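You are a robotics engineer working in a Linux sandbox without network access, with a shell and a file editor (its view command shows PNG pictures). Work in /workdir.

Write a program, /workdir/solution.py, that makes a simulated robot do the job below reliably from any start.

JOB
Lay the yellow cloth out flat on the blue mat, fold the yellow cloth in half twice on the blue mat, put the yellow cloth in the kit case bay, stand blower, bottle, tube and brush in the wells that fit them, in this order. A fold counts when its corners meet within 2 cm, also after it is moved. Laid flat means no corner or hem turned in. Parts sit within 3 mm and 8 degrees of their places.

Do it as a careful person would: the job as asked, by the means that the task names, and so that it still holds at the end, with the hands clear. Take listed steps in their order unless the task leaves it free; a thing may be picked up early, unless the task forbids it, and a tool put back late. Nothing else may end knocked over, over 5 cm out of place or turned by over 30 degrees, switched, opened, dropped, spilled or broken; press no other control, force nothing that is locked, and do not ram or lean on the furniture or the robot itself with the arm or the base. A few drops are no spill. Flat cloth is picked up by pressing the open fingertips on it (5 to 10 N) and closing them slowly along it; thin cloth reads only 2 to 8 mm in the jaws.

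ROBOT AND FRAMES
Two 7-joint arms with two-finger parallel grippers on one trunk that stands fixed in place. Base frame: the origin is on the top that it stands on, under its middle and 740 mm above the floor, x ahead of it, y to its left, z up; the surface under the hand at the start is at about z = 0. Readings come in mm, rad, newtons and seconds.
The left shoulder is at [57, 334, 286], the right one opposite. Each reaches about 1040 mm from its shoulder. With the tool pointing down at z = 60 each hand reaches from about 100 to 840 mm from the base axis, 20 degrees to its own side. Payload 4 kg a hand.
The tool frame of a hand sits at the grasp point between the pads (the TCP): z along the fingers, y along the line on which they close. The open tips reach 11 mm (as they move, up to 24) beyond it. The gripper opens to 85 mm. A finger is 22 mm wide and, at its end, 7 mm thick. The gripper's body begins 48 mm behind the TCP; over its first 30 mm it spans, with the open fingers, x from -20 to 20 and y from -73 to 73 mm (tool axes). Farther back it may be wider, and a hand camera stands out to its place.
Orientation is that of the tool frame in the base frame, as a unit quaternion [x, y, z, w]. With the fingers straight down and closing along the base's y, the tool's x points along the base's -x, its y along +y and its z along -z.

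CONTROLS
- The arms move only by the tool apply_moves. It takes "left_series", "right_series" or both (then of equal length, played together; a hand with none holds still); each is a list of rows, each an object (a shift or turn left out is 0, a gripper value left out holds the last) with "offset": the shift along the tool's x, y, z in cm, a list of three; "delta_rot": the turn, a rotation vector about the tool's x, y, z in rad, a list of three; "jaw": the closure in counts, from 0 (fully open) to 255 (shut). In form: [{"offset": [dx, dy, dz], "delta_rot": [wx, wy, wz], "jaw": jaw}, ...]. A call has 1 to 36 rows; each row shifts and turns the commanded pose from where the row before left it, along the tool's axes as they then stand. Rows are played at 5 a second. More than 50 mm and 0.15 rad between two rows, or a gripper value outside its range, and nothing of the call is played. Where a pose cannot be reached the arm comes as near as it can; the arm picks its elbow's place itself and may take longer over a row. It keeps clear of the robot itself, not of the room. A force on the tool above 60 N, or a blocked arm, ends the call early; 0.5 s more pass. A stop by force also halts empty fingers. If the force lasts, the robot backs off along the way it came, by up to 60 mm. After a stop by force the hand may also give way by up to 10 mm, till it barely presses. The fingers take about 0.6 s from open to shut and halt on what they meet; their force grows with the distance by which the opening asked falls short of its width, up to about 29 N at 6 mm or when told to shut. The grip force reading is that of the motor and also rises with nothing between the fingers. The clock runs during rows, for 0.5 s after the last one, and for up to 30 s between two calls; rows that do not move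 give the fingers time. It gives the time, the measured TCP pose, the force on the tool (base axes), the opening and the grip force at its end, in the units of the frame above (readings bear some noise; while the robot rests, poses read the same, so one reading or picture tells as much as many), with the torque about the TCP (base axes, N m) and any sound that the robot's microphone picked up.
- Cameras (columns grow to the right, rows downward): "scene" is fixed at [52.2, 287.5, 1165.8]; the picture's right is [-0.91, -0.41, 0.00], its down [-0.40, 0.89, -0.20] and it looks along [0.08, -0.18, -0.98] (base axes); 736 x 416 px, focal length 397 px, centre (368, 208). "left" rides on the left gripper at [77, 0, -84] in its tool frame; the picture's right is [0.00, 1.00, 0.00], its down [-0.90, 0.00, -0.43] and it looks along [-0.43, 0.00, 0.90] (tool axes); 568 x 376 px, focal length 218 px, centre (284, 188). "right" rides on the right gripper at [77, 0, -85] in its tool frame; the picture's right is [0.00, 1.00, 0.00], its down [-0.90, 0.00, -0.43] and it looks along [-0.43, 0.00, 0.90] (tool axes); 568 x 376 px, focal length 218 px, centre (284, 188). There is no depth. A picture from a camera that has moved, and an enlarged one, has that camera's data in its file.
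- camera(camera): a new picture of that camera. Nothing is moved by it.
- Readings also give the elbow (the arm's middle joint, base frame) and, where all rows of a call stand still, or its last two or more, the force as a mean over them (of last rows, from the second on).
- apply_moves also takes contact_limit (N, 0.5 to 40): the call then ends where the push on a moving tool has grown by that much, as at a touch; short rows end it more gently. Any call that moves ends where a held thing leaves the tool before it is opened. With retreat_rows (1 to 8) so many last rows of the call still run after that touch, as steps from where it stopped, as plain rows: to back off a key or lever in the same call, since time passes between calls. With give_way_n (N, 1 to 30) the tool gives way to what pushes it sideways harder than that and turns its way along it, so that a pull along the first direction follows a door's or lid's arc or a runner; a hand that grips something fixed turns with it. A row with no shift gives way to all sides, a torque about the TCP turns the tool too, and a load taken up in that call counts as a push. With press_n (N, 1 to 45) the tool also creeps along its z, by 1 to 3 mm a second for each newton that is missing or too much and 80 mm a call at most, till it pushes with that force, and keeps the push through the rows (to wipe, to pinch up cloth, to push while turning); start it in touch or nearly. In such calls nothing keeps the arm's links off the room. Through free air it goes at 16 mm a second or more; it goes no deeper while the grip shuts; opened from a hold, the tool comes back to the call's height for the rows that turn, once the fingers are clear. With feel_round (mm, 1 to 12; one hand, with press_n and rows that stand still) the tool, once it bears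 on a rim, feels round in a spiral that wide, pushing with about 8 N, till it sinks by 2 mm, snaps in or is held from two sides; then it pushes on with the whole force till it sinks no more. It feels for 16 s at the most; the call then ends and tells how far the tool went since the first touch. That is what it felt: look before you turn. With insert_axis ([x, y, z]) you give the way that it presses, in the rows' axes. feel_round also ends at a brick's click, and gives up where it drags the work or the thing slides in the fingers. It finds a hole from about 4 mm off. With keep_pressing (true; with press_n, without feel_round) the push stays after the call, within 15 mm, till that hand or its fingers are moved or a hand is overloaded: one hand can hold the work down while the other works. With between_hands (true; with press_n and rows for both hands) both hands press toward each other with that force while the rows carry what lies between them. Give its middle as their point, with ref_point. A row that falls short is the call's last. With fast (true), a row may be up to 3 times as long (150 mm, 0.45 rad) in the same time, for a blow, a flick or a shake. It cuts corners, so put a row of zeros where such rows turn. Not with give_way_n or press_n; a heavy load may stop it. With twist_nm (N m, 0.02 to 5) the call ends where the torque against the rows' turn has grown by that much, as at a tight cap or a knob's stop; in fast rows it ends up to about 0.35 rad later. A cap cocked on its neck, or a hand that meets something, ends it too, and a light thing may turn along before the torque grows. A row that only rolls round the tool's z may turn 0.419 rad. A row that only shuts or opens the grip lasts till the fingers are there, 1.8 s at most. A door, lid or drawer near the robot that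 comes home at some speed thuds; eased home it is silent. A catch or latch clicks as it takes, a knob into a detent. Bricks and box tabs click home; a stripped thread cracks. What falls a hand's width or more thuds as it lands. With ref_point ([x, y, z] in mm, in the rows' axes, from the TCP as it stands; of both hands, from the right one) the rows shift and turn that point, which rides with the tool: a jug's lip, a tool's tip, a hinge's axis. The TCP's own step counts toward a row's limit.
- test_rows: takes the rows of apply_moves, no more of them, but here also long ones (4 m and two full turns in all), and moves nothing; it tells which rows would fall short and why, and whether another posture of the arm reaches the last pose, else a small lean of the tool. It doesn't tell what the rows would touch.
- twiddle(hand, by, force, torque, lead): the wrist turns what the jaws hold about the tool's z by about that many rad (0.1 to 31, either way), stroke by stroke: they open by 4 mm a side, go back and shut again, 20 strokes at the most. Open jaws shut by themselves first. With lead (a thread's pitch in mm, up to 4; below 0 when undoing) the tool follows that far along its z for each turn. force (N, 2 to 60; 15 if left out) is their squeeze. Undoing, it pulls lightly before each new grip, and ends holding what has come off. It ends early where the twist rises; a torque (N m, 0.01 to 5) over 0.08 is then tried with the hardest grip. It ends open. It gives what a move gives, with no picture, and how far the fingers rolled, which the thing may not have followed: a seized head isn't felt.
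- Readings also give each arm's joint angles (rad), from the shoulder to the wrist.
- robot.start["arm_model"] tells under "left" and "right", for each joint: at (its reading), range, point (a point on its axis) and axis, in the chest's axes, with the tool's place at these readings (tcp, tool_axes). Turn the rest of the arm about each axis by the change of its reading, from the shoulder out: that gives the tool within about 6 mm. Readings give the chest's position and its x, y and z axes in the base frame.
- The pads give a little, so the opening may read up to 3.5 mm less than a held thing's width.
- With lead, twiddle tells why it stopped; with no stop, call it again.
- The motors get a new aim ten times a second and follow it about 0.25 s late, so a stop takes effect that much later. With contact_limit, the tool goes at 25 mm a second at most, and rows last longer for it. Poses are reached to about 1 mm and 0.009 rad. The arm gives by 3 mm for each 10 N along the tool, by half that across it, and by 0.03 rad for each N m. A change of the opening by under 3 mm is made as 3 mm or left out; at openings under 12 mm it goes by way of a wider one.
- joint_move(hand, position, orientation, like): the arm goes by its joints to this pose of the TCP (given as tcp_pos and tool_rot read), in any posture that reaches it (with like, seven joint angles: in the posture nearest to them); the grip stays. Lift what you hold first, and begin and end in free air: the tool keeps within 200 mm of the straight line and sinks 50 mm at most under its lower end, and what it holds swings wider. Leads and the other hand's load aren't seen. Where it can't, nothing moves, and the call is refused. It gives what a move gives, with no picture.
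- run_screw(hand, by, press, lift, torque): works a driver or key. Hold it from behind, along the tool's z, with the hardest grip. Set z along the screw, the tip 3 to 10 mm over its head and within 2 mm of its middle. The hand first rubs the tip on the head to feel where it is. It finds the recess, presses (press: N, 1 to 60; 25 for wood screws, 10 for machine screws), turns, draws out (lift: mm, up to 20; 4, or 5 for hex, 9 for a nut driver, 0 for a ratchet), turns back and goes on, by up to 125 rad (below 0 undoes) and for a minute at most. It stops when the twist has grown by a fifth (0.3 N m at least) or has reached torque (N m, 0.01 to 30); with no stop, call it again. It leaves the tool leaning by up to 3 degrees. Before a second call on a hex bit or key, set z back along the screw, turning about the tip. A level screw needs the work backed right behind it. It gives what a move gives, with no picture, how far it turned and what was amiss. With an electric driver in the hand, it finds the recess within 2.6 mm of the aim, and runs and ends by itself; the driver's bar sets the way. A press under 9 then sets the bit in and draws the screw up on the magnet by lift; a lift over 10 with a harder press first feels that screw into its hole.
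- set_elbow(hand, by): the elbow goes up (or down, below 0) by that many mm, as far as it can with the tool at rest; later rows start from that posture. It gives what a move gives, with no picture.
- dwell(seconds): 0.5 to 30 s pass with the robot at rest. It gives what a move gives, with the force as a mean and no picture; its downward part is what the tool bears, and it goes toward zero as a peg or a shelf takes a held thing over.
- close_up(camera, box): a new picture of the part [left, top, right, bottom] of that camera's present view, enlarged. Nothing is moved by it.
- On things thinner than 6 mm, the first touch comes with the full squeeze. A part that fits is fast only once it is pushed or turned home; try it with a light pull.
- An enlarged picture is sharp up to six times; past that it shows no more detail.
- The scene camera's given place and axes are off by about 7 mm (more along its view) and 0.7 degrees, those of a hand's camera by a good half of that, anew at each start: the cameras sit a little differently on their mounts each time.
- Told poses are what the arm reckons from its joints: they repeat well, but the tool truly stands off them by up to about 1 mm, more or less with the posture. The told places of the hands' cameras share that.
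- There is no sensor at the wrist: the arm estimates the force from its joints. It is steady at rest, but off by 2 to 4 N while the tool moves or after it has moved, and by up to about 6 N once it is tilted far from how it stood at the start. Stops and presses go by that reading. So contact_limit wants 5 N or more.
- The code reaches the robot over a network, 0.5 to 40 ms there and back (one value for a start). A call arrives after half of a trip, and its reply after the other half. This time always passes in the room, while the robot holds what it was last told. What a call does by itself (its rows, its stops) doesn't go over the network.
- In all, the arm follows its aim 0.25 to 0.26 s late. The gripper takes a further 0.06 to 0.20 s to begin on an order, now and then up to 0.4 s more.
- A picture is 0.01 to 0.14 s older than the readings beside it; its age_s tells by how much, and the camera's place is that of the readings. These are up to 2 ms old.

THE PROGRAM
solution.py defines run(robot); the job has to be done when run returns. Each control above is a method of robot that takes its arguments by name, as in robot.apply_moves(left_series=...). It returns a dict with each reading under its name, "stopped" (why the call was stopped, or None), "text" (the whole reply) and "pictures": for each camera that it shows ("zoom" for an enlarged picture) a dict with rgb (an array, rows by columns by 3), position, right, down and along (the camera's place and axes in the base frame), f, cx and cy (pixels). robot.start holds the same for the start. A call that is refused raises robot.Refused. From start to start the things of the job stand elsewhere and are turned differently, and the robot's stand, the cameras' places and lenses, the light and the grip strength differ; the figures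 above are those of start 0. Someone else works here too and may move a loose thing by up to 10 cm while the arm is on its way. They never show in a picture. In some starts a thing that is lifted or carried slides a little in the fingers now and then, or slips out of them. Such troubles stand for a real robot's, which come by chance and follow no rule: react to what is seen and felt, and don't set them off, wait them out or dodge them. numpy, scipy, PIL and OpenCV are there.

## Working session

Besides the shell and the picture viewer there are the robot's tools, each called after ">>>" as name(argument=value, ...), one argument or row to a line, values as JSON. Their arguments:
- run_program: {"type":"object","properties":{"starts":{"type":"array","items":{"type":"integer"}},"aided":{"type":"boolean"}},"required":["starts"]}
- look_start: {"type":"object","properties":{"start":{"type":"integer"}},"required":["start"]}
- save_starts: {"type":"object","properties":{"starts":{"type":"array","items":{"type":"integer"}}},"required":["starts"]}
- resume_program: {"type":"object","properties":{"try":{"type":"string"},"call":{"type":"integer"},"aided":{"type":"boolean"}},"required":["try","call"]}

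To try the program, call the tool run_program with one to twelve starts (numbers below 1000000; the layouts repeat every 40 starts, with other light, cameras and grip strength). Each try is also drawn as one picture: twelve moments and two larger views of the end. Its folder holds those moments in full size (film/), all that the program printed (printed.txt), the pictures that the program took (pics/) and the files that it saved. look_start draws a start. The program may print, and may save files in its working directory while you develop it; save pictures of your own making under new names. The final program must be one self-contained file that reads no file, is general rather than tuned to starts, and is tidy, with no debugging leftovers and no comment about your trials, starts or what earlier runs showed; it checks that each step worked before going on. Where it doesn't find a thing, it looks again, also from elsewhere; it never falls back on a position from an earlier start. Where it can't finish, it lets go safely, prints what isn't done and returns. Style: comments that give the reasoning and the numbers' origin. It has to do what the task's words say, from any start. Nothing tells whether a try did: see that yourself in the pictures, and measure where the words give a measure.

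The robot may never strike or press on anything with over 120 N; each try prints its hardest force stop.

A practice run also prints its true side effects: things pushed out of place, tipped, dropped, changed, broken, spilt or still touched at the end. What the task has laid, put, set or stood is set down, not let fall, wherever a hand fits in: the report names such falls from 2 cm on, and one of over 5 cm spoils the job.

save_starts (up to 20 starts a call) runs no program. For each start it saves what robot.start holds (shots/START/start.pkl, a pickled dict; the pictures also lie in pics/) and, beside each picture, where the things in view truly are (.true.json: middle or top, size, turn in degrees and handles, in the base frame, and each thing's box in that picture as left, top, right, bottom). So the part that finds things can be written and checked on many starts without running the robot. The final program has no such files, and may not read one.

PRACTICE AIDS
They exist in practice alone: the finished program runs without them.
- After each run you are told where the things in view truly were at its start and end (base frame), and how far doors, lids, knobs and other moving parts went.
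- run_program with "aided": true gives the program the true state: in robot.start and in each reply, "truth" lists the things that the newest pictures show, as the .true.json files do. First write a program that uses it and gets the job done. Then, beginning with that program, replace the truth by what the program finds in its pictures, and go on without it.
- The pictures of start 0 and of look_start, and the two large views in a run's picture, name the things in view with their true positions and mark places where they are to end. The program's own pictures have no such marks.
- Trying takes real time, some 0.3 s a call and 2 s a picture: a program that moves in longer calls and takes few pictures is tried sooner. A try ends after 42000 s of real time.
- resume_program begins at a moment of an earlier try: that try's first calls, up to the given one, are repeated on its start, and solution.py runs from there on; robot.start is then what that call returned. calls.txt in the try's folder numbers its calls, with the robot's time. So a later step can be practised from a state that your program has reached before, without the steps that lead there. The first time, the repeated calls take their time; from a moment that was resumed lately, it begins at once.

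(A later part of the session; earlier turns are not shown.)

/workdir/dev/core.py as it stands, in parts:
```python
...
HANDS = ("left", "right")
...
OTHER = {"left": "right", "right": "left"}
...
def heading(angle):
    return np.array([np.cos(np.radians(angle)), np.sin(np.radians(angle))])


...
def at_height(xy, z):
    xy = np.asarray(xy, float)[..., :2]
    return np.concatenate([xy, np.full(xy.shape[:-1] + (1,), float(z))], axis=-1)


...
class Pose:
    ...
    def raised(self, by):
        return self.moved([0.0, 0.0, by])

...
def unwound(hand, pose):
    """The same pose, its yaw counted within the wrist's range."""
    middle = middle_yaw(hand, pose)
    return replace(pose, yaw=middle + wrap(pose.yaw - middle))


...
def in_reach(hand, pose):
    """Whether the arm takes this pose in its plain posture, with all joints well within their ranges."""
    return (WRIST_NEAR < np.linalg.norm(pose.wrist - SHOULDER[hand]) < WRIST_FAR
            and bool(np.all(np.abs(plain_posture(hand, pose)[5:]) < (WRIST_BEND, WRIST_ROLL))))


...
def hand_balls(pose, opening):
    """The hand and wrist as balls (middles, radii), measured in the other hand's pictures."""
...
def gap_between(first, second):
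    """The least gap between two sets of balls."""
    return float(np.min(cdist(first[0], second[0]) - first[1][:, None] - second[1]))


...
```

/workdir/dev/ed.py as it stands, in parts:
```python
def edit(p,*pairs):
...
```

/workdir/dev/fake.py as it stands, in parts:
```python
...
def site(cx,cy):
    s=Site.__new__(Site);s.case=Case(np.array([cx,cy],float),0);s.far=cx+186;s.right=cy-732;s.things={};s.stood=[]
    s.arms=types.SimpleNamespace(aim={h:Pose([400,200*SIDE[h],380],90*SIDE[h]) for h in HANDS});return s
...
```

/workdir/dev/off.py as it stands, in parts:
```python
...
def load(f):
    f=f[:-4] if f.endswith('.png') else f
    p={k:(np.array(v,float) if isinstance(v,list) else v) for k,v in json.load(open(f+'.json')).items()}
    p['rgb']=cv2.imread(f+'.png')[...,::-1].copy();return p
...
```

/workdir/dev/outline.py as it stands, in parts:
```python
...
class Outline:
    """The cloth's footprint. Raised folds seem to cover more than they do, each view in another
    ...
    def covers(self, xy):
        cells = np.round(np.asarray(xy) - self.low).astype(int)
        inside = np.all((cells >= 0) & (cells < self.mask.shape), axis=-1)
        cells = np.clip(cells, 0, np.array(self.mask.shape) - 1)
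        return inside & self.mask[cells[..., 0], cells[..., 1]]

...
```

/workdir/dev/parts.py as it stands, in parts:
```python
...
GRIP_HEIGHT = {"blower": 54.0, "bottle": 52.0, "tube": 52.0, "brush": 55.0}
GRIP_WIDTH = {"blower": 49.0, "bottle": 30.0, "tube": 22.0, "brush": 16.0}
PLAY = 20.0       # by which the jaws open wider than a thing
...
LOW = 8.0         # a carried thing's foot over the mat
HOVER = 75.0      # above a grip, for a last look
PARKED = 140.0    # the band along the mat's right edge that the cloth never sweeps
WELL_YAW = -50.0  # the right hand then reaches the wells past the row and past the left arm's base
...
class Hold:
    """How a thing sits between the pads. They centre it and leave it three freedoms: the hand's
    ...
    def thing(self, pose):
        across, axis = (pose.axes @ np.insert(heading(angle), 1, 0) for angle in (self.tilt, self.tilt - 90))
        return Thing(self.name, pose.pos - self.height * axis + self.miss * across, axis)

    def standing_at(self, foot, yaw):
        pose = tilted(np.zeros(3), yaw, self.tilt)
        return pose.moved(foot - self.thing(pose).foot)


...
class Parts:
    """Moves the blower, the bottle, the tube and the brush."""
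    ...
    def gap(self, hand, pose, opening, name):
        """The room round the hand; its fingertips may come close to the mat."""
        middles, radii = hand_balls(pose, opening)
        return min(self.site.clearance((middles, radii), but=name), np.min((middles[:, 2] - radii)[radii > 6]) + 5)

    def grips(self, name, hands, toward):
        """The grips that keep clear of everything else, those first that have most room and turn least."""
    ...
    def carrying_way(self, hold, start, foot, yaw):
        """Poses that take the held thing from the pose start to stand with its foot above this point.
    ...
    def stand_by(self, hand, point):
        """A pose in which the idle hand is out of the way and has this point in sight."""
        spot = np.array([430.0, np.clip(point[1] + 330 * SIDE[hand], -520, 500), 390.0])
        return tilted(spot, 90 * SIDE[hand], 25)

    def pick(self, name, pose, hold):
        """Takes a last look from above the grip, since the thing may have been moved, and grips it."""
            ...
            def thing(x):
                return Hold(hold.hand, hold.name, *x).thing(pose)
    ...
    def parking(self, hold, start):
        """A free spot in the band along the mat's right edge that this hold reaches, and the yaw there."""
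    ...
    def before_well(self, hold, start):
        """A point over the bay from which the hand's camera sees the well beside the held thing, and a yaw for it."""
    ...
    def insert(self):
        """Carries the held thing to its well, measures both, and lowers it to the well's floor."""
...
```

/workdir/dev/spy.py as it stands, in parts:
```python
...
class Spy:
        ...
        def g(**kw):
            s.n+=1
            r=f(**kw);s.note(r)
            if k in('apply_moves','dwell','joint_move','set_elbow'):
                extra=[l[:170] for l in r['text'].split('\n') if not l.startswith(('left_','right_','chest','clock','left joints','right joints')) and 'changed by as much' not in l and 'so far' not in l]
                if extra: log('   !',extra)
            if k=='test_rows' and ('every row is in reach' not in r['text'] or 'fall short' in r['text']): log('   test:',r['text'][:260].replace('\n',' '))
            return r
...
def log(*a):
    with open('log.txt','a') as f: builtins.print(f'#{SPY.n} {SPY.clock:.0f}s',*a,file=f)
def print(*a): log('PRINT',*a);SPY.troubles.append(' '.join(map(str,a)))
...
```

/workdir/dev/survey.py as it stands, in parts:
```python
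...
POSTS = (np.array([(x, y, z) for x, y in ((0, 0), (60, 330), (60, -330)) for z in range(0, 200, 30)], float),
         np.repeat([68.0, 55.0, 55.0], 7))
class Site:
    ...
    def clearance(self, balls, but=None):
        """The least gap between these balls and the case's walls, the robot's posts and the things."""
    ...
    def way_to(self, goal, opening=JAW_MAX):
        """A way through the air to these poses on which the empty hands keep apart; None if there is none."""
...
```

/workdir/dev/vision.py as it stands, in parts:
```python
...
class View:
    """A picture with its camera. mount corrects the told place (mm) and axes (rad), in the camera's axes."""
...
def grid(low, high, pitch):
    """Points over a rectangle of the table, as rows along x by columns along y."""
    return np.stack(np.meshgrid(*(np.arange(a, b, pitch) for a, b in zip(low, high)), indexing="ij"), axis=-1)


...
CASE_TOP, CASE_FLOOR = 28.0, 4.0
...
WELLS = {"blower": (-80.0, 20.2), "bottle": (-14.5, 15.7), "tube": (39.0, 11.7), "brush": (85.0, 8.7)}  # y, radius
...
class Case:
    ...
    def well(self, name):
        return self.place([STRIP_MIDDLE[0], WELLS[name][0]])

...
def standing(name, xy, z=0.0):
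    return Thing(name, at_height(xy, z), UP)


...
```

```bash
cd /workdir; cat dev/fake.py dev/t9.py dev/ed.py; grep -E "locate|PRINT" runs/018_start14/log.txt | cut -c1-330 | tail -5; sed -n 60,125p dev/vision.py
```

```text
from off import *
G=code('core','vision','survey','outline','hang','cloth','parts');G['log']=lambda *a:None;G['DEBUG']=False;G['R0']=lambda *a:''
globals().update({k:v for k,v in G.items() if not k.startswith('__')})
import types,time
def site(cx,cy):
    s=Site.__new__(Site);s.case=Case(np.array([cx,cy],float),0);s.far=cx+186;s.right=cy-732;s.things={};s.stood=[]
    s.arms=types.SimpleNamespace(aim={h:Pose([400,200*SIDE[h],380],90*SIDE[h]) for h in HANDS});return s
def show(w): return None if w is None else (round(w.cost),w.ends['left'],[(round(p.yaw),round(float(p.lean@heading(p.yaw)))) for q in(w.poses[0],w.poses[-1]) for p in q.values()])
def rect(x0,x1,y0,y1):
    P=np.array([[x1,y0],[x1,y1],[x0,y1],[x0,y0]],float)
    return {b:Edge(P[i],P[(i+1)%4]) for i,b in enumerate((0,90,180,270))}
if __name__=='__main__':
  for cx,cy in((345,360),(295,360),(345,260),(295,260)):
    c=Cloth(site(cx,cy));m=c.middle;print('==',cx,cy,m)
    R=rect(m[0]-155,m[0]+155,m[1]-155,m[1]+155)
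    for b,out in((0,0),(180,180),(90,0),(90,180),(270,0),(270,180)):
        t=time.time();end=m+155*heading(out);run=min(end[0]-29-NEAR,370) if out==0 else 335
        print('spread',b,out,show(c.trailing_way(R[b],281,end,out,run)),round(time.time()-t,1))
    def fold(R,o,layers):
        start,end=pinch_points(R[o],29),pinch_points(R[(o+180)%360],29,4+3*layers)[::-1]
        t=time.time();print('fold',o,show(c.pair_way([start+s*(end-start)+90*np.sin(np.pi*s)*UP for s in np.linspace(0,1,11)])),round(time.time()-t,1))
    fold(R,180,1)
    R=rect(m[0],m[0]+155,m[1]-155,m[1]+155);fold(R,90,2);fold(R,270,2)
    for y in(m[1]-150,m[1]):
        R=rect(m[0],m[0]+150,y,y+155);print('stow',show(c.trailing_way(R[0],133,c.site.case.place(BAY_MIDDLE+[75,0]),0,135)))
# corner close-ups of looks: t9.py run/oNN ...
from off import *
import pickle,sys
G=code('core','vision')
ims=[]
for f in sys.argv[1:]:
    d=pickle.load(open(f'/workdir/runs/{f}.pkl','rb'));t=d[-1];V=[G['View'](*v) for v in d[:-1]]
    C=np.array(t['own_corners']);C=C[np.argsort([G['bearing'](c[:2]-C[:,:2].mean(0)) for c in C])]
    for c in C:
        m=c[:2]+25*G['unit'](C[:,:2].mean(0)-c[:2]);pts=G['grid'](m-45,m+45,.5)[::-1,::-1]
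        v=min(V,key=lambda v:np.linalg.norm(v.position[:2]-c[:2]))
        im=np.dstack([v.sample(v.picture['rgb'][...,k],G['at_height'](pts,1)) for k in range(3)]);im=np.ascontiguousarray(np.clip((im-60)*1.35,0,255).astype(np.uint8))
        cv2.putText(im,f'{f[4:]} z{c[2]:.0f}',(2,12),0,.4,(255,0,0),1);ims.append(im)
save('b',tile(ims,8))
def edit(p,*pairs):
    p='/workdir/dev/'+p+'.py';s=open(p).read()
    for a,b in pairs:
        if isinstance(a,tuple):
            i=s.index(a[0]);j=s.index(a[1],i) if a[1] else len(s);s=s[:i]+b+s[j:]
        else:
            assert a in s,(p,a);s=s.replace(a,b)
    open(p,'w').write(s)
#134 93s locate {'blower': ('[390,-135,0]', True, 0.93, 'err[-0.5,-0.2,0.0]'), 'bottle': ('[447,-279,0]', True, 0.67, 'err[-0.6,0.3,0.0]'), 'tube': ('[324,-278,0]', True, 0.9, 'err[-0.5,-0.6,0.0]'), 'brush': ('[384,-263,0]', True, 0.76, 'err[-0.3,0.2,0.0]')}
#134 93s PRINT Trying again: no way was found to move the blower
#148 98s locate {'blower': ('[389,-135,0]', True, 0.92, 'err[-0.7,-0.1,0.0]'), 'bottle': ('[447,-279,0]', True, 0.66, 'err[-0.8,0.0,0.0]'), 'tube': ('[324,-278,0]', True, 0.9, 'err[-0.4,-0.5,0.0]'), 'brush': ('[384,-263,0]', True, 0.76, 'err[-0.2,-0.3,0.0]')}
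#148 98s PRINT Trying again: no way was found to move the blower
#162 103s locate {'blower': ('[390,-135,0]', True, 0.94, 'err[-0.2,-0.3,0.0]'), 'bottle': ('[448,-279,0]', True, 0.68, 'err[-0.0,-0.0,0.0]'), 'tube': ('[324,-277,0]', True, 0.92, 'err[0.2,-0.3,0.0]'), 'brush': ('[384,-263,0]', True, 0.78, 'err[-0.1,-0.4,0.0]')}
                "red": ((hue > 335) | (hue < 11)) & (saturation > 0.45) & lit,
                "orange": (hue > 5) & (hue < 34) & (saturation > 0.5) & lit,
                "green": (hue > 110) & (hue < 185) & (saturation > 0.4) & lit,
                "pale": (saturation < 0.27) & (value > 0.45 * level),
                "dark": ~blue & (value < 0.7 * level) & ((saturation < 0.45) | (value < 0.15))}


class Eyes:
    """Takes pictures, and keeps each camera's correction."""

    def __init__(self, robot, arms):
        self.robot, self.arms = robot, arms
        self.mounts = {hand: np.zeros(6) for hand in HANDS}
        self.first = robot.start["pictures"]
        self.first_pose = {hand: arms.pose(hand) for hand in HANDS}

    def view(self, camera, picture):
        return View(camera, picture, self.mounts[camera])

    def expected(self, camera):
        """The camera's present geometry, without a new picture: a hand's camera rides with the tool."""
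        picture = dict(self.first[camera])
        then, now = self.first_pose[camera], self.arms.pose(camera)
        turn = now.axes @ then.axes.T
        picture.update({axis: turn @ picture[axis] for axis in ("right", "down", "along")},
                       position=now.pos + turn @ (picture["position"] - then.pos))
        return self.view(camera, picture)

    def look(self, camera, points=None):
        """A new picture; with points, enlarged to what it takes to show them."""
        if points is not None:
            whole = self.expected(camera)
            pixels = whole.project(np.reshape(points, (-1, 3)))
            low, high = (np.clip(bound, 0, whole.size) for bound in (pixels.min(axis=0), pixels.max(axis=0)))
            share = max(np.max((high - low) / whole.size), 1 / 6)  # no more detail past six times
            if share < 0.9:
                half = share * whole.size / 2
                middle = np.clip((low + high) / 2, half, whole.size - half)
                box = [int(round(edge)) for edge in (*(middle - half), *(middle + half))]
                return self.view(camera, self.robot.close_up(camera=camera, box=box)["pictures"]["zoom"])
        return self.view(camera, self.robot.camera(camera=camera)["pictures"][camera])


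def grid(low, high, pitch):
    """Points over a rectangle of the table, as rows along x by columns along y."""
    return np.stack(np.meshgrid(*(np.arange(a, b, pitch) for a, b in zip(low, high)), indexing="ij"), axis=-1)


def box_round(centre, half, low, high):
    """The eight corners of an upright box."""
    return np.array([at_height(centre[:2] + np.array(signs) * half, z)
                     for signs in itertools.product((-1, 1), repeat=2) for z in (low, high)])


# ---------------------------------------------------------------- the kit case and the mat

# Measured in rectified close-ups, from the case's middle, with x pointing from the wells to the bay.
CASE_HALF = np.array([148.0, 115.0])
CASE_TOP, CASE_FLOOR = 28.0, 4.0
STRIP_MIDDLE, STRIP_HALF = np.array([-112.0, 0.0]), np.array([32.0, 111.0])
BAY_MIDDLE, BAY_HALF = np.array([32.0, 0.0]), np.array([110.0, 109.0])
RIM_Z = 26.7  # the foot of a well's chamfer, which is the edge that shows
WELLS = {"blower": (-80.0, 20.2), "bottle": (-14.5, 15.7), "tube": (39.0, 11.7), "brush": (85.0, 8.7)}  # y, radius


@dataclass(frozen=True, eq=False)
```

```bash
cd /workdir/dev; cat > t13.py <<'E'
from fake import *
import pickle
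d=pickle.load(open('/workdir/runs/018_start14/o00.pkl','rb'));V=[View(*v) for v in d[:-1]]
o=Outline(V,(10,-380),(540,300));print(o.line.min(0),o.line.max(0))
s=site(345,360);p=Parts(s)
s.things={n:standing(n,np.array(xy,float)) for n,xy in dict(blower=(390,-135),bottle=(447,-279),tube=(324,-278),brush=(384,-263)).items()}
spots = grid(o.line.min(axis=0), o.line.max(axis=0) + 20, 20.0).reshape(-1, 2)
middles = at_height(spots[o.covers(spots)], 25);p.cloth = (middles, np.full(len(middles), 30.0))
t=time.time();g=p.grips('blower',HANDS,-90);print(len(g),time.time()-t)
for pose,hold in g[:14]:
    t=time.time();print(hold.hand,round(pose.yaw),round(hold.tilt),p.parking(hold,pose),round(time.time()-t,2))
E
python3 t13.py; grep -E "case" ../runs/018_start14/log.txt | head -3; python3 - <<'E'
import pickle,glob
print(open('/workdir/runs/018_start14/log.txt').read()[:1500])
E
```

```text
[188.00983224 -84.70875061] [288.63598351 176.77759977]
61 0.061969757080078125
right -90 30 None 0.05
right -105 30 None 0.04
right -75 30 None 0.05
right -60 30 None 0.05
right -45 30 None 0.05
right -30 30 None 0.05
right -75 40 None 0.05
right -15 30 None 0.05
right -60 40 None 0.05
right 0 30 None 0.05
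right -45 40 None 0.05
right -195 30 None 0.04
right -30 40 None 0.05
right -210 30 None 0.05
#0 0s VARIANT 20 62
#0 0s unwind left 71
#1 4s unwind right 56
#23 24s unwind right 52
#36 35s look o00
#48 37s locate {'blower': ('[389,-135,0]', True, 0.91, 'err[-0.6,-0.1,0.0]'), 'bottle': ('[441,-221,0]', True, 0.68, 'err[0.0,-0.6,0.0]'), 'tube': ('[324,-278,0]', True, 0.89, 'err[-0.3,-0.6,0.0]'), 'brush': ('[232,-165,0]', True, 0.81, 'err[-0.3,-0.3,0.0]')}
#52 40s pick bottle right -90 30 [0.8,0.0,0.0] 0.93 err[0.8,-0.6,0.0]
#54 45s grip 29.3 17.0
#58 48s hold [30.0,52.0,-0.0] 0.69 -> [29.0,55.8,-0.9] 0.72 true err[0.4,-0.3,1.3]
#63 55s stands bottle [0.6,0.9,0.0] 0.91 err[0.6,0.4,0.0]
#67 58s pick brush right -30 30 [1.5,0.6,0.0] 0.81 err[1.2,0.2,0.0]
#69 62s grip 16.0 19.4
#73 66s hold [30.0,55.0,0.0] 0.58 -> [34.0,60.0,-0.2] 0.59 true err[1.2,-0.8,-0.1]
#78 72s stands brush [0.9,0.4,0.0] 0.82 err[0.9,-0.2,0.0]
#78 72s PRINT Trying again: no way was found to move the blower
#92 78s locate {'blower': ('[389,-135,0]', True, 0.93, 'err[-0.5,0.1,0.0]'), 'bottle': ('[447,-279,0]', True, 0.66, 'err[-0.6,0.4,0.0]'), 'tube': ('[324,-277,0]', True, 0.91, 'err[-0.2,-0.2,0.0]'), 'brush': ('[384,-263,0]', True, 0.76, 'err[-0.2,-0.3,0.0]')}
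#92 78s PRINT Trying again: no way was found to move the blower
#106 83s locate {'blower': ('[389,-135,0]', True, 0.93, 'err[-0.6,0.1,0.0]'), 'bottle': ('[447,-279,0]', True, 0.67, 'err[-0.5,-0.1,0.0]'), 'tube': ('[324,-277,0]', True, 0.91, 'err[-0.3,-0.2,0.0]'), 'brush': ('[384,-263,0]', True, 0.77, 'err[-0.2,-0.2,0.0]')}
#106 83s PRINT Trying 
```

```bash
cd /workdir/dev; cat >> t13.py <<'E'
pose,hold=g[0]
for y in np.arange(s.right+110,s.right+30,-16):
    row=''
    for x in np.arange(130,s.far-30,16):
        spot=np.array([x,y]);c='.'
        if s.clearance(standing('blower',spot).balls,but='blower')>25:
            c='r'
            for turn in range(-90,91,30):
                q=hold.standing_at(at_height(spot,0),pose.yaw+turn)
                if in_reach('right',q) and in_reach('right',q.raised(HOVER)) and min(p.gap('right',q.raised(z),69,'blower') for z in(0,40))>10:
                    c='c' if c!='#' else c
                    if p.carrying_way(hold,pose,at_height(spot,LOW),q.yaw): c='#'
        row+=c
    print(round(y),row)
E
python3 t13.py | tail -6
```

```text
right -210 30 None 0.04
-262 .rrrrrrrr...............
-278 ..rrrrrrr...............
-294 ..rrrrrrr...............
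-310 ..rrrrrrr...............
-326 ...rrrrrrr.....###.....#
```

```bash
cd /workdir/dev; ls ../shots | tr '\n' ' '; ls ../shots/3 ../shots/3/pics; python3 - <<'E'
import json,glob
f=glob.glob('/workdir/shots/3/**/*scene*.true.json',recursive=True)[0]
for t in json.load(open(f)) if isinstance(json.load(open(f)),list) else json.load(open(f))['things']: print(str(t)[:300])
E
```

```text
0 1 10 11 12 13 14 15 16 17 18 19 2 20 21 22 23 24 25 26 27 3 4 5 6 7 8 9 ../shots/3:
pics
start.pkl

../shots/3/pics:
000_left.json
000_left.png
000_left.true.json
000_right.json
000_right.png
000_right.true.json
000_scene.json
000_scene.png
000_scene.true.json
{'name': 'yellow cloth', 'centre': [255.0, 40.0, 21.0], 'corners': [[303.0, 158.0, 1.0], [266.0, 155.0, 12.0], [210.0, -56.0, 9.0], [256.0, -81.0, 4.0]], 'top_z': 71.0, 'own_corners': [[256.0, -81.0, 4.0], [222.0, 6.0, 10.0], [290.0, 100.0, 4.0], [206.0, 3.0, 49.0]], 'lies_open': 0.18, 'box': [338, 
{'name': 'blue mat', 'top': [235.0, 60.0, 0.0], 'size': [864.0, 594.0], 'yaw': 90.0}
{'name': 'kit case bay', 'top': [377.0, 360.0, 4.0], 'size': [218.0, 220.0], 'yaw': 90.0}
{'name': 'air blower', 'centre': [189.0, -106.0, 58.0], 'size': [50.0, 50.0, 116.0], 'yaw': 153.0, 'tilt': 0, 'foot_top_z': [0.0, 116.0], 'box': [424, 251, 448, 275]}
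{'name': 'lens fluid bottle', 'centre': [280.0, -133.0, 40.0], 'size': [30.0, 30.0, 80.0], 'yaw': 126.0, 'tilt': 0, 'foot_top_z': [0.0, 80.0], 'box': [454, 221, 473, 237]}
{'name': 'swab tube', 'centre': [252.0, -305.0, 40.0], 'size': [24.0, 24.0, 80.0], 'yaw': 128.0, 'tilt': 0, 'foot_top_z': [0.0, 80.0], 'box': [525, 268, 547, 280]}
{'name': 'lens brush', 'centre': [285.0, -212.0, 37.0], 'size': [16.0, 16.0, 74.0], 'yaw': 59.0, 'tilt': 0, 'foot_top_z': [0.0, 74.0], 'box': [492, 238, 507, 247]}
{'name': 'kit case', 'centre': [345.0, 360.0, 14.0], 'size': [230.0, 296.0, 28.0], 'yaw': 90.0, 'tilt': 0, 'foot_top_z': [0.0, 28.0], 'box': [191, 33, 344, 195]}
```

```bash
cd /workdir/dev; python3 - <<'E'
from ed import edit
edit('parts',(("    def parking(self, hold, start):","    def park(self, name):"),'''    def parking(self, hold, start):
        """A free spot in the band along the mat's right edge that this hold reaches, and the yaw there."""
        site, options = self.site, []
        for spot in grid((160, site.right + 47), (site.far - 44, site.right + 112), 16.0).reshape(-1, 2):
            room = site.clearance(standing(hold.name, spot).balls, but=hold.name)
            if room > 25:
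                cost = np.linalg.norm(spot - start.pos[:2]) / 10 + abs(spot[1] - site.right - 95) / 3 - min(room, 45)
                options += [(cost + abs(turn) / 8, spot, start.yaw + turn) for turn in range(-90, 91, 30)]

        def fits(spot, yaw):
            pose = hold.standing_at(at_height(spot, 0), yaw)
            return (in_reach(hold.hand, pose) and in_reach(hold.hand, pose.raised(HOVER))
                    and min(self.gap(hold.hand, pose.raised(z), GRIP_WIDTH[hold.name] + PLAY, hold.name) for z in (0, 40)) > 10)

        places = (option[1:] for option in sorted(options, key=lambda option: option[0]) if fits(*option[1:]))
        return next(((spot, yaw) for spot, yaw in itertools.islice(places, 4)
                     if self.carrying_way(hold, start, at_height(spot, LOW), yaw)), None)

'''))
E
cat > t14.py <<'E'
# offline Monte Carlo of parking + well planning
from fake import *
import json,sys
from multiprocessing import Pool
NAMES={'blower':'air blower','bottle':'lens fluid bottle','tube':'swab tube','brush':'lens brush'}
def sim(a):
    k,seed=a;rng=np.random.default_rng(seed*100+k)
    T=json.load(open(f'/workdir/shots/{k}/pics/000_scene.true.json'));T={t['name']:t for t in (T if isinstance(T,list) else T['things'])}
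    if any(n not in T for n in NAMES.values()): return k,seed,'unseen'
    cx,cy=T['kit case']['centre'][:2];s=site(cx,cy);p=Parts(s)
    s.things={n:standing(n,np.array(T[v]['centre'][:2])) for n,v in NAMES.items()}
    poly=np.array(T['yellow cloth']['corners'])[:,:2].astype(np.float32)
    if seed:
        for _ in range(100):
            n=list(NAMES)[rng.integers(4)];xy=s.things[n].foot[:2]+rng.uniform(30,100)*heading(rng.uniform(0,360));t=standing(n,xy)
            if s.clearance(t.balls,but=n)>15 and xy[1]>s.right+30 and xy[0]<s.far-30 and cv2.pointPolygonTest(poly,tuple(xy),True)<-30: s.things[n]=t;break
    spots=grid(poly.min(0),poly.max(0)+20,20.).reshape(-1,2);spots=spots[[cv2.pointPolygonTest(poly,tuple(q),True)>-5 for q in spots]]
    p.cloth=(at_height(spots,25),np.full(len(spots),30.));out=[];worst=0
    def park(n):
        for pose,hold in p.grips(n,HANDS,-90)[:12]:
            pl=p.parking(hold,pose)
            if pl: s.things[n]=standing(n,pl[0]);out.append(n[:2]+hold.hand[0]);return True
    tr=0
    while True:
        w=sorted([t for t in s.things.values() if t.foot[1]+t.radius>s.right+PARKED],key=lambda t:t.foot[1])
        if not w: break
        t=time.time();ok=park(w[tr%len(w)].name);worst=max(worst,time.time()-t)
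        if not ok:
            tr+=1;out.append('x')
            if tr>5: return k,seed,'FAILPARK',out,{n:t.foot[:2].round().tolist() for n,t in s.things.items()},cx,cy
    p.cloth=None
    for n in WELLS:
        for _ in range(3):
            g=next(((q,h) for q,h in p.grips(n,['right'],WELL_YAW)[:8] if p.before_well(h,q)),None)
            if g: break
            out.append('re');park(n)
        else: return k,seed,'FAILWELL',n,out,{n:t.foot[:2].round().tolist() for n,t in s.things.items()},cx,cy
        s.things[n]=standing(n,s.case.well(n),CASE_FLOOR);s.stood.append(n)
    return k,seed,'ok',out,round(worst,1)
if __name__=='__main__':
    with Pool(6) as P: R=P.map(sim,[(k,sd) for k in range(28) for sd in range(int(sys.argv[1]))])
    print(len(R),sum(r[2]=='ok' for r in R),sum(r[2]=='unseen' for r in R),max(r[4] for r in R if r[2]=='ok'))
    for r in [r for r in R if r[2].startswith('FAIL') or r[2]=='ok' and ('x' in r[3] or 're' in r[3])][:14]: print(*r)
E
nproc; time OMP_NUM_THREADS=1 python3 t14.py 8
```

```text
2Traceback (most recent call last):
  File "/workdir/dev/t14.py", line 42, in <module>
    print(len(R),sum(r[2]=='ok' for r in R),sum(r[2]=='unseen' for r in R),max(r[4] for r in R if r[2]=='ok'))
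                                                                           ~~~^^^^^^^^^^^^^^^^^^^^^^^^^^^^^^^
ValueError: max() iterable argument is empty

real	1m29.539s
user	2m57.175s
sys	0m0.130s
```

```bash
cd /workdir/dev; sed -i "s/max(r\[4\] for r in R if r\[2\]=='ok'))/max([0]+[r[4] for r in R if r[2]=='ok']))/; s/Pool(6)/Pool(2)/; s/\[:14\]: print/[:int(sys.argv[2])]: print/" t14.py; time OMP_NUM_THREADS=1 python3 t14.py 1 5
```

```text
28 0 0 0
0 0 FAILWELL bottle ['tur', 'blr', 'bol', 'brr', 're', 'bol', 're', 'bol', 're', 'bol'] {'blower': [233.0, 280.0], 'bottle': [176.0, -277.0], 'tube': [304.0, -277.0], 'brush': [480.0, -277.0]} 345.0 360.0
1 0 FAILWELL bottle ['bol', 'brl', 'blr', 're', 'bol', 're', 'bol', 're', 'bol'] {'blower': [233.0, 280.0], 'bottle': [176.0, -277.0], 'tube': [363.0, -270.0], 'brush': [256.0, -277.0]} 345.0 360.0
2 0 FAILWELL bottle ['blr', 'brl', 'tul', 're', 'bor', 're', 'bor', 're', 'bor'] {'blower': [183.0, 230.0], 'bottle': [416.0, -327.0], 'tube': [160.0, -359.0], 'brush': [208.0, -327.0]} 295.0 310.0
3 0 FAILWELL bottle ['brr', 'bor', 'blr', 're', 'bor', 're', 'bor', 're', 'bor'] {'blower': [233.0, 280.0], 'bottle': [400.0, -277.0], 'tube': [252.0, -305.0], 'brush': [320.0, -277.0]} 345.0 360.0
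4 0 FAILWELL blower ['tur', 'bol', 'brr', 're', 'bll', 're', 'bll', 're', 'bll'] {'blower': [176.0, -277.0], 'bottle': [400.0, -277.0], 'tube': [320.0, -277.0], 'brush': [480.0, -277.0]} 345.0 360.0
real	0m12.326s
user	0m21.539s
sys	0m0.038s
```

```bash
cd /workdir/dev; sed -n 275,340p vision.py; cat > t15.py <<'E'
from fake import *
for cx,cy in((345,360),(295,360),(295,260)):
    s=site(cx,cy);p=Parts(s);print(cx,cy)
    for n in WELLS:
        w=s.case.well(n)
        for hand,tilt in(('right',20),('right',30),('right',40),('left',30),('left',40)):
            hold=Hold(hand,n,tilt,GRIP_HEIGHT[n],0);row=[]
            for yaw in (range(-105,1,15) if hand=='right' else range(0,106,15)):
                q=unwound(hand,hold.standing_at(at_height(w,4),yaw))
                g=min([99]+[gap_between(hand_balls(q,GRIP_WIDTH[n]+14),t.balls) for t in s.things.values()])
                row.append('%4d'%min(g,gap_between(hand_balls(q,GRIP_WIDTH[n]+14),POSTS)) if in_reach(hand,q) and in_reach(hand,q.raised(41)) else '   -')
            if n!='blower': print(n[:4],hand[0],tilt,''.join(row))
        s.things[n]=standing(n,w,4)
E
python3 t15.py
```

```text
# Each is a stack of cones, measured in side views: (lower z, radius, upper z, radius, colour).
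SHAPES = {
    "blower": [(0, 19, 24, 19, "red"), (24, 19, 33, 23, "red"), (33, 23, 46, 25, "red"), (46, 25, 58, 22.5, "red"),
               (58, 22.5, 68, 17, "red"), (68, 17, 75, 7, "red"), (75, 6, 84, 4.5, "dark"), (84, 3, 116, 1.8, "dark")],
    "bottle": [(0, 15, 57, 15, "pale"), (57, 15, 60, 12.5, "pale"), (60, 9, 80, 9, "cap")],
    "tube": [(0, 11, 66, 11, "green"), (66, 12, 80, 12, "pale")],
    "brush": [(0, 8, 46, 8, "orange"), (46, 6.5, 54, 6.5, "pale"), (54, 5.5, 66, 6.5, "dark"), (66, 6.5, 74, 4, "dark")],
}
RING = heading(np.arange(0, 360, 15)).T


@dataclass(frozen=True, eq=False)
class Thing:
    name: str
    foot: np.ndarray
    axis: np.ndarray

    @property
    def height(self):
        return SHAPES[self.name][-1][2]

    @property
    def radius(self):
        return max(cone[1] for cone in SHAPES[self.name])

    @property
    def upright(self):
        return self.axis[2] > np.cos(np.radians(20))

    def point(self, height):
        return self.foot + height * self.axis

    @cached_property
    def rims(self):
        """Points round the lower and upper end of each of its cones."""
        across = unit(np.cross(self.axis, [0.6, 0.48, 0.64]))  # any direction off its axis will do
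        ring = RING @ [across, np.cross(self.axis, across)]
        return np.array([np.vstack([self.point(z0) + r0 * ring, self.point(z1) + r1 * ring])
                         for z0, r0, z1, r1, _ in SHAPES[self.name]])

    @cached_property
    def balls(self):
        """Balls that fill it, and points on its rims."""
        heights = np.arange(4.0, self.height, 8.0)
        profile = np.reshape([cone[:4] for cone in SHAPES[self.name]], (-1, 2)).T
        radii = np.minimum(np.interp(heights, *profile), np.minimum(heights, self.height - heights))
        rims = self.rims[:, ::3].reshape(-1, 3)
        return np.vstack([self.foot + heights[:, None] * self.axis, rims]), np.append(radii, np.zeros(len(rims)))

    def box(self, margin):
        middle = self.point(self.height / 2)
        half = self.radius + margin + np.abs(self.axis[:2]) * self.height / 2
        return box_round(middle, half, self.foot[2] - 10, self.point(self.height)[2] + 10)


def standing(name, xy, z=0.0):
    return Thing(name, at_height(xy, z), UP)


def lying(name, middle, pointing):
    """A thing on its side. The blower's bulb lifts its axis: 6 mm over the 46 from its foot."""
    slope = 6 / 46 if name == "blower" else 0.0
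    axis = unit(at_height(heading(pointing), slope))
    return Thing(name, at_height(middle - 40 * axis[:2], SHAPES[name][0][1]), axis)

345 360
bott r 20   -4 -10  -4   9  -1 -10  -7   -
bott r 30   -6 -15  -6   1 -12 -13   -   -
bott r 40    - -21 -15  -6 -20 -13   -   -
bott l 30    -   -   -   -   -   -   -   -
bott l 40    -   -   -   -   -   -   -   -
tube r 20   12  11  11   7  -1   -   -   -
tube r 30    3   2   3   0  -8   -   -   -
tube r 40   -5  -6  -5  -6 -14   -   -   -
tube l 30    -   -   -   -   -   -   -   -
tube l 40    -   -   -   -   -   -   -   -
brus r 20   10  10  10   -   -   -   -   -
brus r 30    3   3   3  -3   -   -   -   -
brus r 40   -3  -3  -3  -9 -10   -   -   -
brus l 30    -   -   -   -   -   -   -   -
brus l 40    -   -   -   -   -   -   -   -
295 360
bott r 20   -5 -10  -4   9  -1 -10  -7   -
bott r 30   -7 -15  -6   1 -12 -13  -8   -
bott r 40  -15 -21 -15  -6 -20 -13  -9   -
bott l 30    -   -   -   -   -   -   -   -
bott l 40    -   -   -   -   -   -   -   -
tube r 20    6  11  11   7  -1   -   -   -
tube r 30   -3   2   3   0  -8  -9   -   -
tube r 40   -5  -6  -5  -6 -14 -14   -   -
tube l 30    -   -   -   -   -   -   -   -
tube l 40    -   -   -   -   -   -   -   -
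brus r 20   10  10  10   -   -   -   -   -
brus r 30    3   3   3  -3  -6   -   -   -
brus r 40   -9  -3  -3  -9 -10   -   -   -
brus l 30    -   -   -   -   -   -   -   -
brus l 40    -   -   -   -   -   -   -   -
295 260
bott r 20   -4 -10  -4   9  -1 -10  -7  -6
bott r 30   -6 -15  -6   1 -12 -13  -8  -5
bott r 40    - -21 -15  -6 -20 -13  -9  -5
bott l 30    -   -   -   -   -   -   -   -
bott l 40    -   -   -   -   -   -   -   -
tube r 20    5  11  11   7  -1  -5  -5  -3
tube r 30    3   2   3   0  -8  -9  -8  -2
tube r 40    -  -6  -5  -6 -14 -14  -8  -2
tube l 30    -   -   -   -   -   -   -   -
tube l 40    -   -   -   -   -   -   -   -
brus r 20   -5   0   8   3  -2  -8 -11   -
brus r 30   -7   1   3  -3  -6 -11 -12   -
brus r 40   -8  -3  -3  -9 -10 -13 -13   -
brus l 30    -   -   -   -   -   -   -   -
brus l 40    -   -   -   -   -   -   -   -
```

```bash
cd /workdir/dev; python3 - <<'E'
from ed import edit
edit('parts',
("WELL_YAW = -50.0  # the right hand then reaches the wells past the row and past the left arm's base","WELL_YAW = -60.0  # the right hand then leans past the things that already stand in the row"),
("    def grips(self, name, hands, toward):","    def grips(self, name, hands, toward, tilts):"),
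("            angles = itertools.product(range(0, 360, 15), (30, 40))","            angles = itertools.product(range(0, 360, 15), (30, 40) if name == \"blower\" else tilts)"),
("self.grips(name, HANDS, -90)[:12]","self.grips(name, HANDS, -90, (15, 30, 40))[:24]"),
(("    def before_well(self, hold, start):","    def insert(self):"),'''    def before_well(self, hold, start):
        """A point over the bay from which the hand's camera sees the well beside the held thing, and a yaw for it."""
        case = self.site.case
        others = [POSTS] + [thing.balls for name, thing in self.site.things.items() if name != hold.name]

        def room(yaw):
            way = [hold.standing_at(at_height(case.well(hold.name) + off * heading(case.turn), z), yaw)
                   for off, z in ((0, CASE_FLOOR), (0, 25), (0, 45), (25, 45))]
            return min(gap_between(hand_balls(pose, GRIP_WIDTH[hold.name] + 14), balls) if in_reach(hold.hand, pose) else 0
                       for pose in way for balls in others)

        rooms = {yaw: room(yaw) for yaw in WELL_YAW + case.turn + np.arange(-28, 29, 7)}
        yaws = sorted((yaw for yaw in rooms if rooms[yaw] > 4), key=lambda yaw: abs(yaw - WELL_YAW) / 7 - min(rooms[yaw], 12))
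        for yaw, off in itertools.product(yaws[:3], (60, 80, 105)):
            point = at_height(case.well(hold.name) + off * heading(case.turn), 45)
            if self.carrying_way(hold, start, point, yaw):
                return point, yaw
        return None

'''),
('self.grips(name, ["right"], WELL_YAW)[:8] if','self.grips(name, ["right"], WELL_YAW, (14, 20, 26))[:30] if'))
E
sed -i "s/p.grips(n,HANDS,-90)\[:12\]/p.grips(n,HANDS,-90,(15,30,40))[:24]/; s/p.grips(n,\['right'\],WELL_YAW)\[:8\]/p.grips(n,['right'],WELL_YAW,(14,20,26))[:30]/; s/            if g: break/            if g: out.append(round(g[1].tilt));break/" t14.py; time OMP_NUM_THREADS=1 python3 t14.py 2 12
```

```text
Still running in the background as job /tmp/bash_jobs.1000/ca9f80349a05 (pid 5740).
```

```bash
kill -- -$(cat /tmp/bash_jobs.1000/ca9f80349a05/pid); cd /workdir/dev; cat > t16.py <<'E'
from t14 import *
import cProfile,pstats,signal
for k in range(0,28):
    t=time.time();r=sim((k,0));print(*r,round(time.time()-t,1),flush=True)
E
OMP_NUM_THREADS=1 timeout 100 python3 t16.py | cut -c1-250
```

```text
0 0 ok ['tur', 'blr', 'bor', 'brr', 30, 14, 20, 26] 0.1 26.3
1 0 FAILWELL bottle ['bol', 'brr', 'blr', 30, 're', 'bol', 're', 'bol', 're', 'bol'] {'blower': [233.0, 280.0], 'bottle': [176.0, -277.0], 'tube': [363.0, -270.0], 'brush': [256.0, -277.0]} 345.0 360.0 0.6
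2 0 FAILWELL brush ['blr', 'brl', 'tul', 30, 14, 're', 'tul', 14, 're', 'brl', 're', 'brl', 're', 'brl'] {'blower': [183.0, 230.0], 'bottle': [183.0, 296.0], 'tube': [183.0, 349.0], 'brush': [208.0, -327.0]} 295.0 310.0 0.9
3 0 ok ['brr', 'bor', 'blr', 30, 14, 're', 'tur', 20, 26] 0.2 34.6
4 0 FAILWELL blower ['tur', 'bor', 'brr', 're', 'bll', 're', 'bll', 're', 'bll'] {'blower': [192.0, -277.0], 'bottle': [368.0, -277.0], 'tube': [288.0, -277.0], 'brush': [448.0, -277.0]} 345.0 360.0 0.6
5 0 ok ['bor', 'brr', 'blr', 30, 14, 14, 14] 0.3 0.8
6 0 FAILWELL blower ['bor', 'bll', 'tur', 're', 'bll', 're', 'bll', 're', 'bll'] {'blower': [176.0, -277.0], 'bottle': [384.0, -277.0], 'tube': [464.0, -277.0], 'brush': [290.0, -248.0]} 345.0 360.0 0.6
7 0 FAILWELL blower ['bor', 'brl', 'tul', 're', 'bll', 're', 'bll', 're', 'bll'] {'blower': [192.0, -327.0], 'bottle': [272.0, -327.0], 'tube': [416.0, -311.0], 'brush': [352.0, -327.0]} 295.0 310.0 0.6
8 0 FAILWELL tube ['blr', 'brr', 'tul', 'bor', 30, 14, 're', 'tul', 're', 'tul', 're', 'tul'] {'blower': [233.0, 180.0], 'bottle': [233.0, 246.0], 'tube': [224.0, -377.0], 'brush': [304.0, -377.0]} 345.0 260.0 0.8
9 0 FAILWELL blower ['brr', 'bll', 're', 'bll', 're', 'bll', 're', 'bll'] {'blower': [176.0, -277.0], 'bottle': [365.0, -323.0], 'tube': [263.0, -244.0], 'brush': [416.0, -277.0]} 345.0 360.0 0.4
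10 0 FAILWELL blower ['brr', 'bor', 'tur', 're', 'bll', 're', 'bll', 're', 'bll'] {'blower': [176.0, -277.0], 'bottle': [432.0, -277.0], 'tube': [256.0, -277.0], 'brush': [320.0, -277.0]} 345.0 360.0 0.6
11 0 FAILWELL blower ['bll', 'brr', 'tur', 'bol', 're', 'bll', 're', 'bll', 're', 'bll'] {'blower': [192.0, -361.0], 'bottle': [240.0, -425.0], 'tube': [352.0, -377.0], 'brush': [288.0, -377.0]} 345.0 260.0 1.0
12 0 FAILWELL brush ['bor', 'brl', 30, 14, 14, 're', 'brl', 're', 'brl', 're', 'brl'] {'blower': [233.0, 180.0], 'bottle': [233.0, 246.0], 'tube': [233.0, 299.0], 'brush': [176.0, -377.0]} 345.0 260.0 0.9
```

```bash
cd /workdir/dev; python3 - <<'E'
from ed import edit
edit('parts',
(("    def parking(self, hold, start):","        def fits(spot, yaw):"),'''    def parking(self, hold, start):
        """A free spot that this hold reaches, and the yaw there. While the cloth needs the mat, the spot is in
        the band along its right edge; later it is in the open. Both keep away from the right shoulder."""
        site, options = self.site, []
        low, best, high = (47, 95, 112) if self.cloth else (190, 240, 400)
        for spot in grid((160 if self.cloth else 330, site.right + low), (site.far - 44, site.right + high), 16.0).reshape(-1, 2):
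            room = site.clearance(standing(hold.name, spot).balls, but=hold.name)
            if room > 25:
                cost = (np.linalg.norm(spot - start.pos[:2]) / 10 + abs(spot[1] - site.right - best) / 3 - min(room, 45)
                        + max(290 - spot[0], 0) / 3)
                options += [(cost + abs(turn) / 8, spot, start.yaw + turn) for turn in range(-90, 91, 30)]

'''),
(("    def before_well(self, hold, start):","    def insert(self):"),'''    def well_yaws(self, hold):
        """The yaws at which the hand has reach and room at the held thing's well, the best first."""
        case = self.site.case
        others = [POSTS] + [thing.balls for name, thing in self.site.things.items() if name != hold.name]

        def room(yaw):
            way = [hold.standing_at(at_height(case.well(hold.name) + off * heading(case.turn), z), yaw)
                   for off, z in ((0, CASE_FLOOR), (0, 25), (0, 45), (25, 45))]
            return min(gap_between(hand_balls(pose, GRIP_WIDTH[hold.name] + 14), balls) if in_reach(hold.hand, pose) else 0
                       for pose in way for balls in others)

        rooms = {yaw: room(yaw) for yaw in WELL_YAW + case.turn + np.arange(-28, 29, 7)}
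        return sorted((yaw for yaw in rooms if rooms[yaw] > 4), key=lambda yaw: abs(yaw - WELL_YAW) / 7 - min(rooms[yaw], 12))

    def before_well(self, hold, start):
        """A point over the bay from which the hand's camera sees the well beside the held thing, and a yaw for it."""
        case = self.site.case
        for yaw, off in itertools.product(self.well_yaws(hold)[:1], (60, 85)):
            point = at_height(case.well(hold.name) + off * heading(case.turn), 45)
            if self.carrying_way(hold, start, point, yaw):
                return point, yaw
        return None

    def well_grip(self, name):
        """A grip with which the right hand can take a standing thing to its well; None if there is none."""
        grips = self.grips(name, ["right"], WELL_YAW, (14, 20, 26)) if self.site.things[name].upright else []
        grips = itertools.islice((grip for grip in grips if self.well_yaws(grip[1])), 3)
        return next(((pose, hold) for pose, hold in grips if self.before_well(hold, pose) and self.can_go(pose, hold)), None)

'''),
(("    def park(self, name):","                self.pick(name, pose, hold)"),'''    def can_go(self, pose, hold):
        return self.site.way_to({hold.hand: pose, OTHER[hold.hand]: self.stand_by(OTHER[hold.hand], pose.pos)}) is not None

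    def park(self, name):
        for pose, hold in self.grips(name, HANDS, -90, (15, 30, 40))[:16]:
            place = self.parking(hold, pose)
            if place and self.can_go(pose, hold):
'''),
(('                grips = self.grips(name, ["right"], WELL_YAW, (14, 20, 26))[:30]','                if grip is None:'),'                grip = self.well_grip(name)\n'),
('''        site = self.site
        for _ in range(6):
            try:
                grip = ''','''        for _ in range(6):
            try:
                grip = '''))
E
python3 - <<'E'
s=open('t14.py').read()
s=s.replace("g=next(((q,h) for q,h in p.grips(n,['right'],WELL_YAW,(14,20,26))[:30] if p.before_well(h,q)),None)","t=time.time();g=p.well_grip(n);worst=max(worst,time.time()-t)").replace("p=Parts(s)","p=Parts(s);p.can_go=lambda *a:True").replace("[:24]","[:16]")
open('t14.py','w').write(s)
E
OMP_NUM_THREADS=1 timeout 200 python3 t16.py | cut -c1-250 | tr -d "',"
```

```text
0 0 FAILWELL brush [tur blr bor brr 30 14 20 re brr re brr re brr] {blower: [233.0 280.0] bottle: [233.0 346.0] tube: [233.0 399.0] brush: [330.0 -134.0]} 345.0 360.0 16.9
1 0 FAILWELL brush [bol brr blr 30 14 20 re brr re brr re brr] {blower: [233.0 280.0] bottle: [233.0 346.0] tube: [233.0 399.0] brush: [426.0 -134.0]} 345.0 360.0 15.0
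2 0 ok [blr brl tul 30 14 re tul 14 14] 0.1 0.8
3 0 FAILWELL tube [brr bor blr 30 14 re tur re tur re tur] {blower: [233.0 280.0] bottle: [233.0 346.0] tube: [330.0 -134.0] brush: [336.0 -277.0]} 345.0 360.0 7.6
4 0 FAILWELL tube [tur bor brr re bll 30 14 re tur re tur re tur] {blower: [233.0 280.0] bottle: [233.0 346.0] tube: [330.0 -134.0] brush: [464.0 -277.0]} 345.0 360.0 11.7
5 0 ok [bor brr blr 30 14 14 14] 0.3 0.9
6 0 FAILWELL tube [bor bll tur re bll 30 14 re tur re tur re tur] {blower: [233.0 280.0] bottle: [233.0 346.0] tube: [458.0 -134.0] brush: [290.0 -248.0]} 345.0 360.0 9.9
7 0 ok [bor brl tul re bll 30 14 re tul 14 14] 0.1 0.7
8 0 ok [blr brr tul bor 30 14 re tul 14 14] 0.1 0.8
9 0 FAILWELL brush [brr bll re bll 30 14 20 re brr re brr re brr] {blower: [233.0 280.0] bottle: [233.0 346.0] tube: [233.0 399.0] brush: [410.0 -134.0]} 345.0 360.0 13.4
10 0 FAILWELL tube [brr bor tur re bll 30 20 re tur re tur re tur] {blower: [233.0 280.0] bottle: [233.0 346.0] tube: [362.0 -134.0] brush: [320.0 -277.0]} 345.0 360.0 11.1
11 0 ok [bll brr tur bol re bll 30 re bol 14 14 14] 0.1 1.0
12 0 ok [bor brl 30 14 14 re brl 14] 0.1 0.7
13 0 FAILWELL tube [brr tur bor 30 14 re tur re tur re tur] {blower: [233.0 280.0] bottle: [233.0 346.0] tube: [330.0 -134.0] brush: [432.0 -277.0]} 345.0 360.0 11.4
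14 0 FAILWELL brush [bor brr blr 30 14 20 re brr re brr re brr] {blower: [233.0 280.0] bottle: [233.0 346.0] tube: [233.0 399.0] brush: [330.0 -134.0]} 345.0 360.0 15.4
15 0 FAILWELL brush [brl tur blr 30 re bol 14 14 re brr re brr re brr] {blower: [233.0 230.0] bottle: [233.0 296.0] tube: [233.0 349.0] brush: [330.0 -184.0]} 345.0 310.0 13.3
16 0 FAILWELL tube [brr tur blr 30 20 re tur re tur re tur] {blower: [233.0 280.0] bottle: [233.0 346.0] tube: [458.0 -134.0] brush: [368.0 -277.0]} 345.0 360.0 10.0
17 0 FAILWELL tube [tur bor brr 30 14 re tur re tur re tur] {blower: [233.0 280.0] bottle: [233.0 346.0] tube: [394.0 -134.0] brush: [256.0 -277.0]} 345.0 360.0 10.5
18 0 FAILWELL tube [bor brr re bll 30 14 re tur re tur re tur] {blower: [183.0 280.0] bottle: [183.0 346.0] tube: [330.0 -134.0] brush: [432.0 -277.0]} 295.0 360.0 11.3
19 0 FAILWELL tube [blr tur 30 re bol 14 re tur re tur re tur] {blower: [233.0 280.0] bottle: [233.0 346.0] tube: [458.0 -134.0] brush: [298.0 -253.0]} 345.0 360.0 8.8
20 0 FAILWELL tube [blr 30 re bol 14 re tur re tur re tur] {blower: [233.0 280.0] bottle: [233.0 346.0] tube: [346.0 -134.0] brush: [266.0 -268.0]} 345.0 360.0 9.6
21 0 ok [brl tur blr bor 30 14 14 14] 0.2 0.8
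22 0 FAILWELL tube [brr bor tur 30 14 re tur re tur re tur] {blower: [233.0 280.0] bottle: [233.0 346.0] tube: [426.0 -134.0] brush: [400.0 -277.0]} 345.0 360.0 8.8
```

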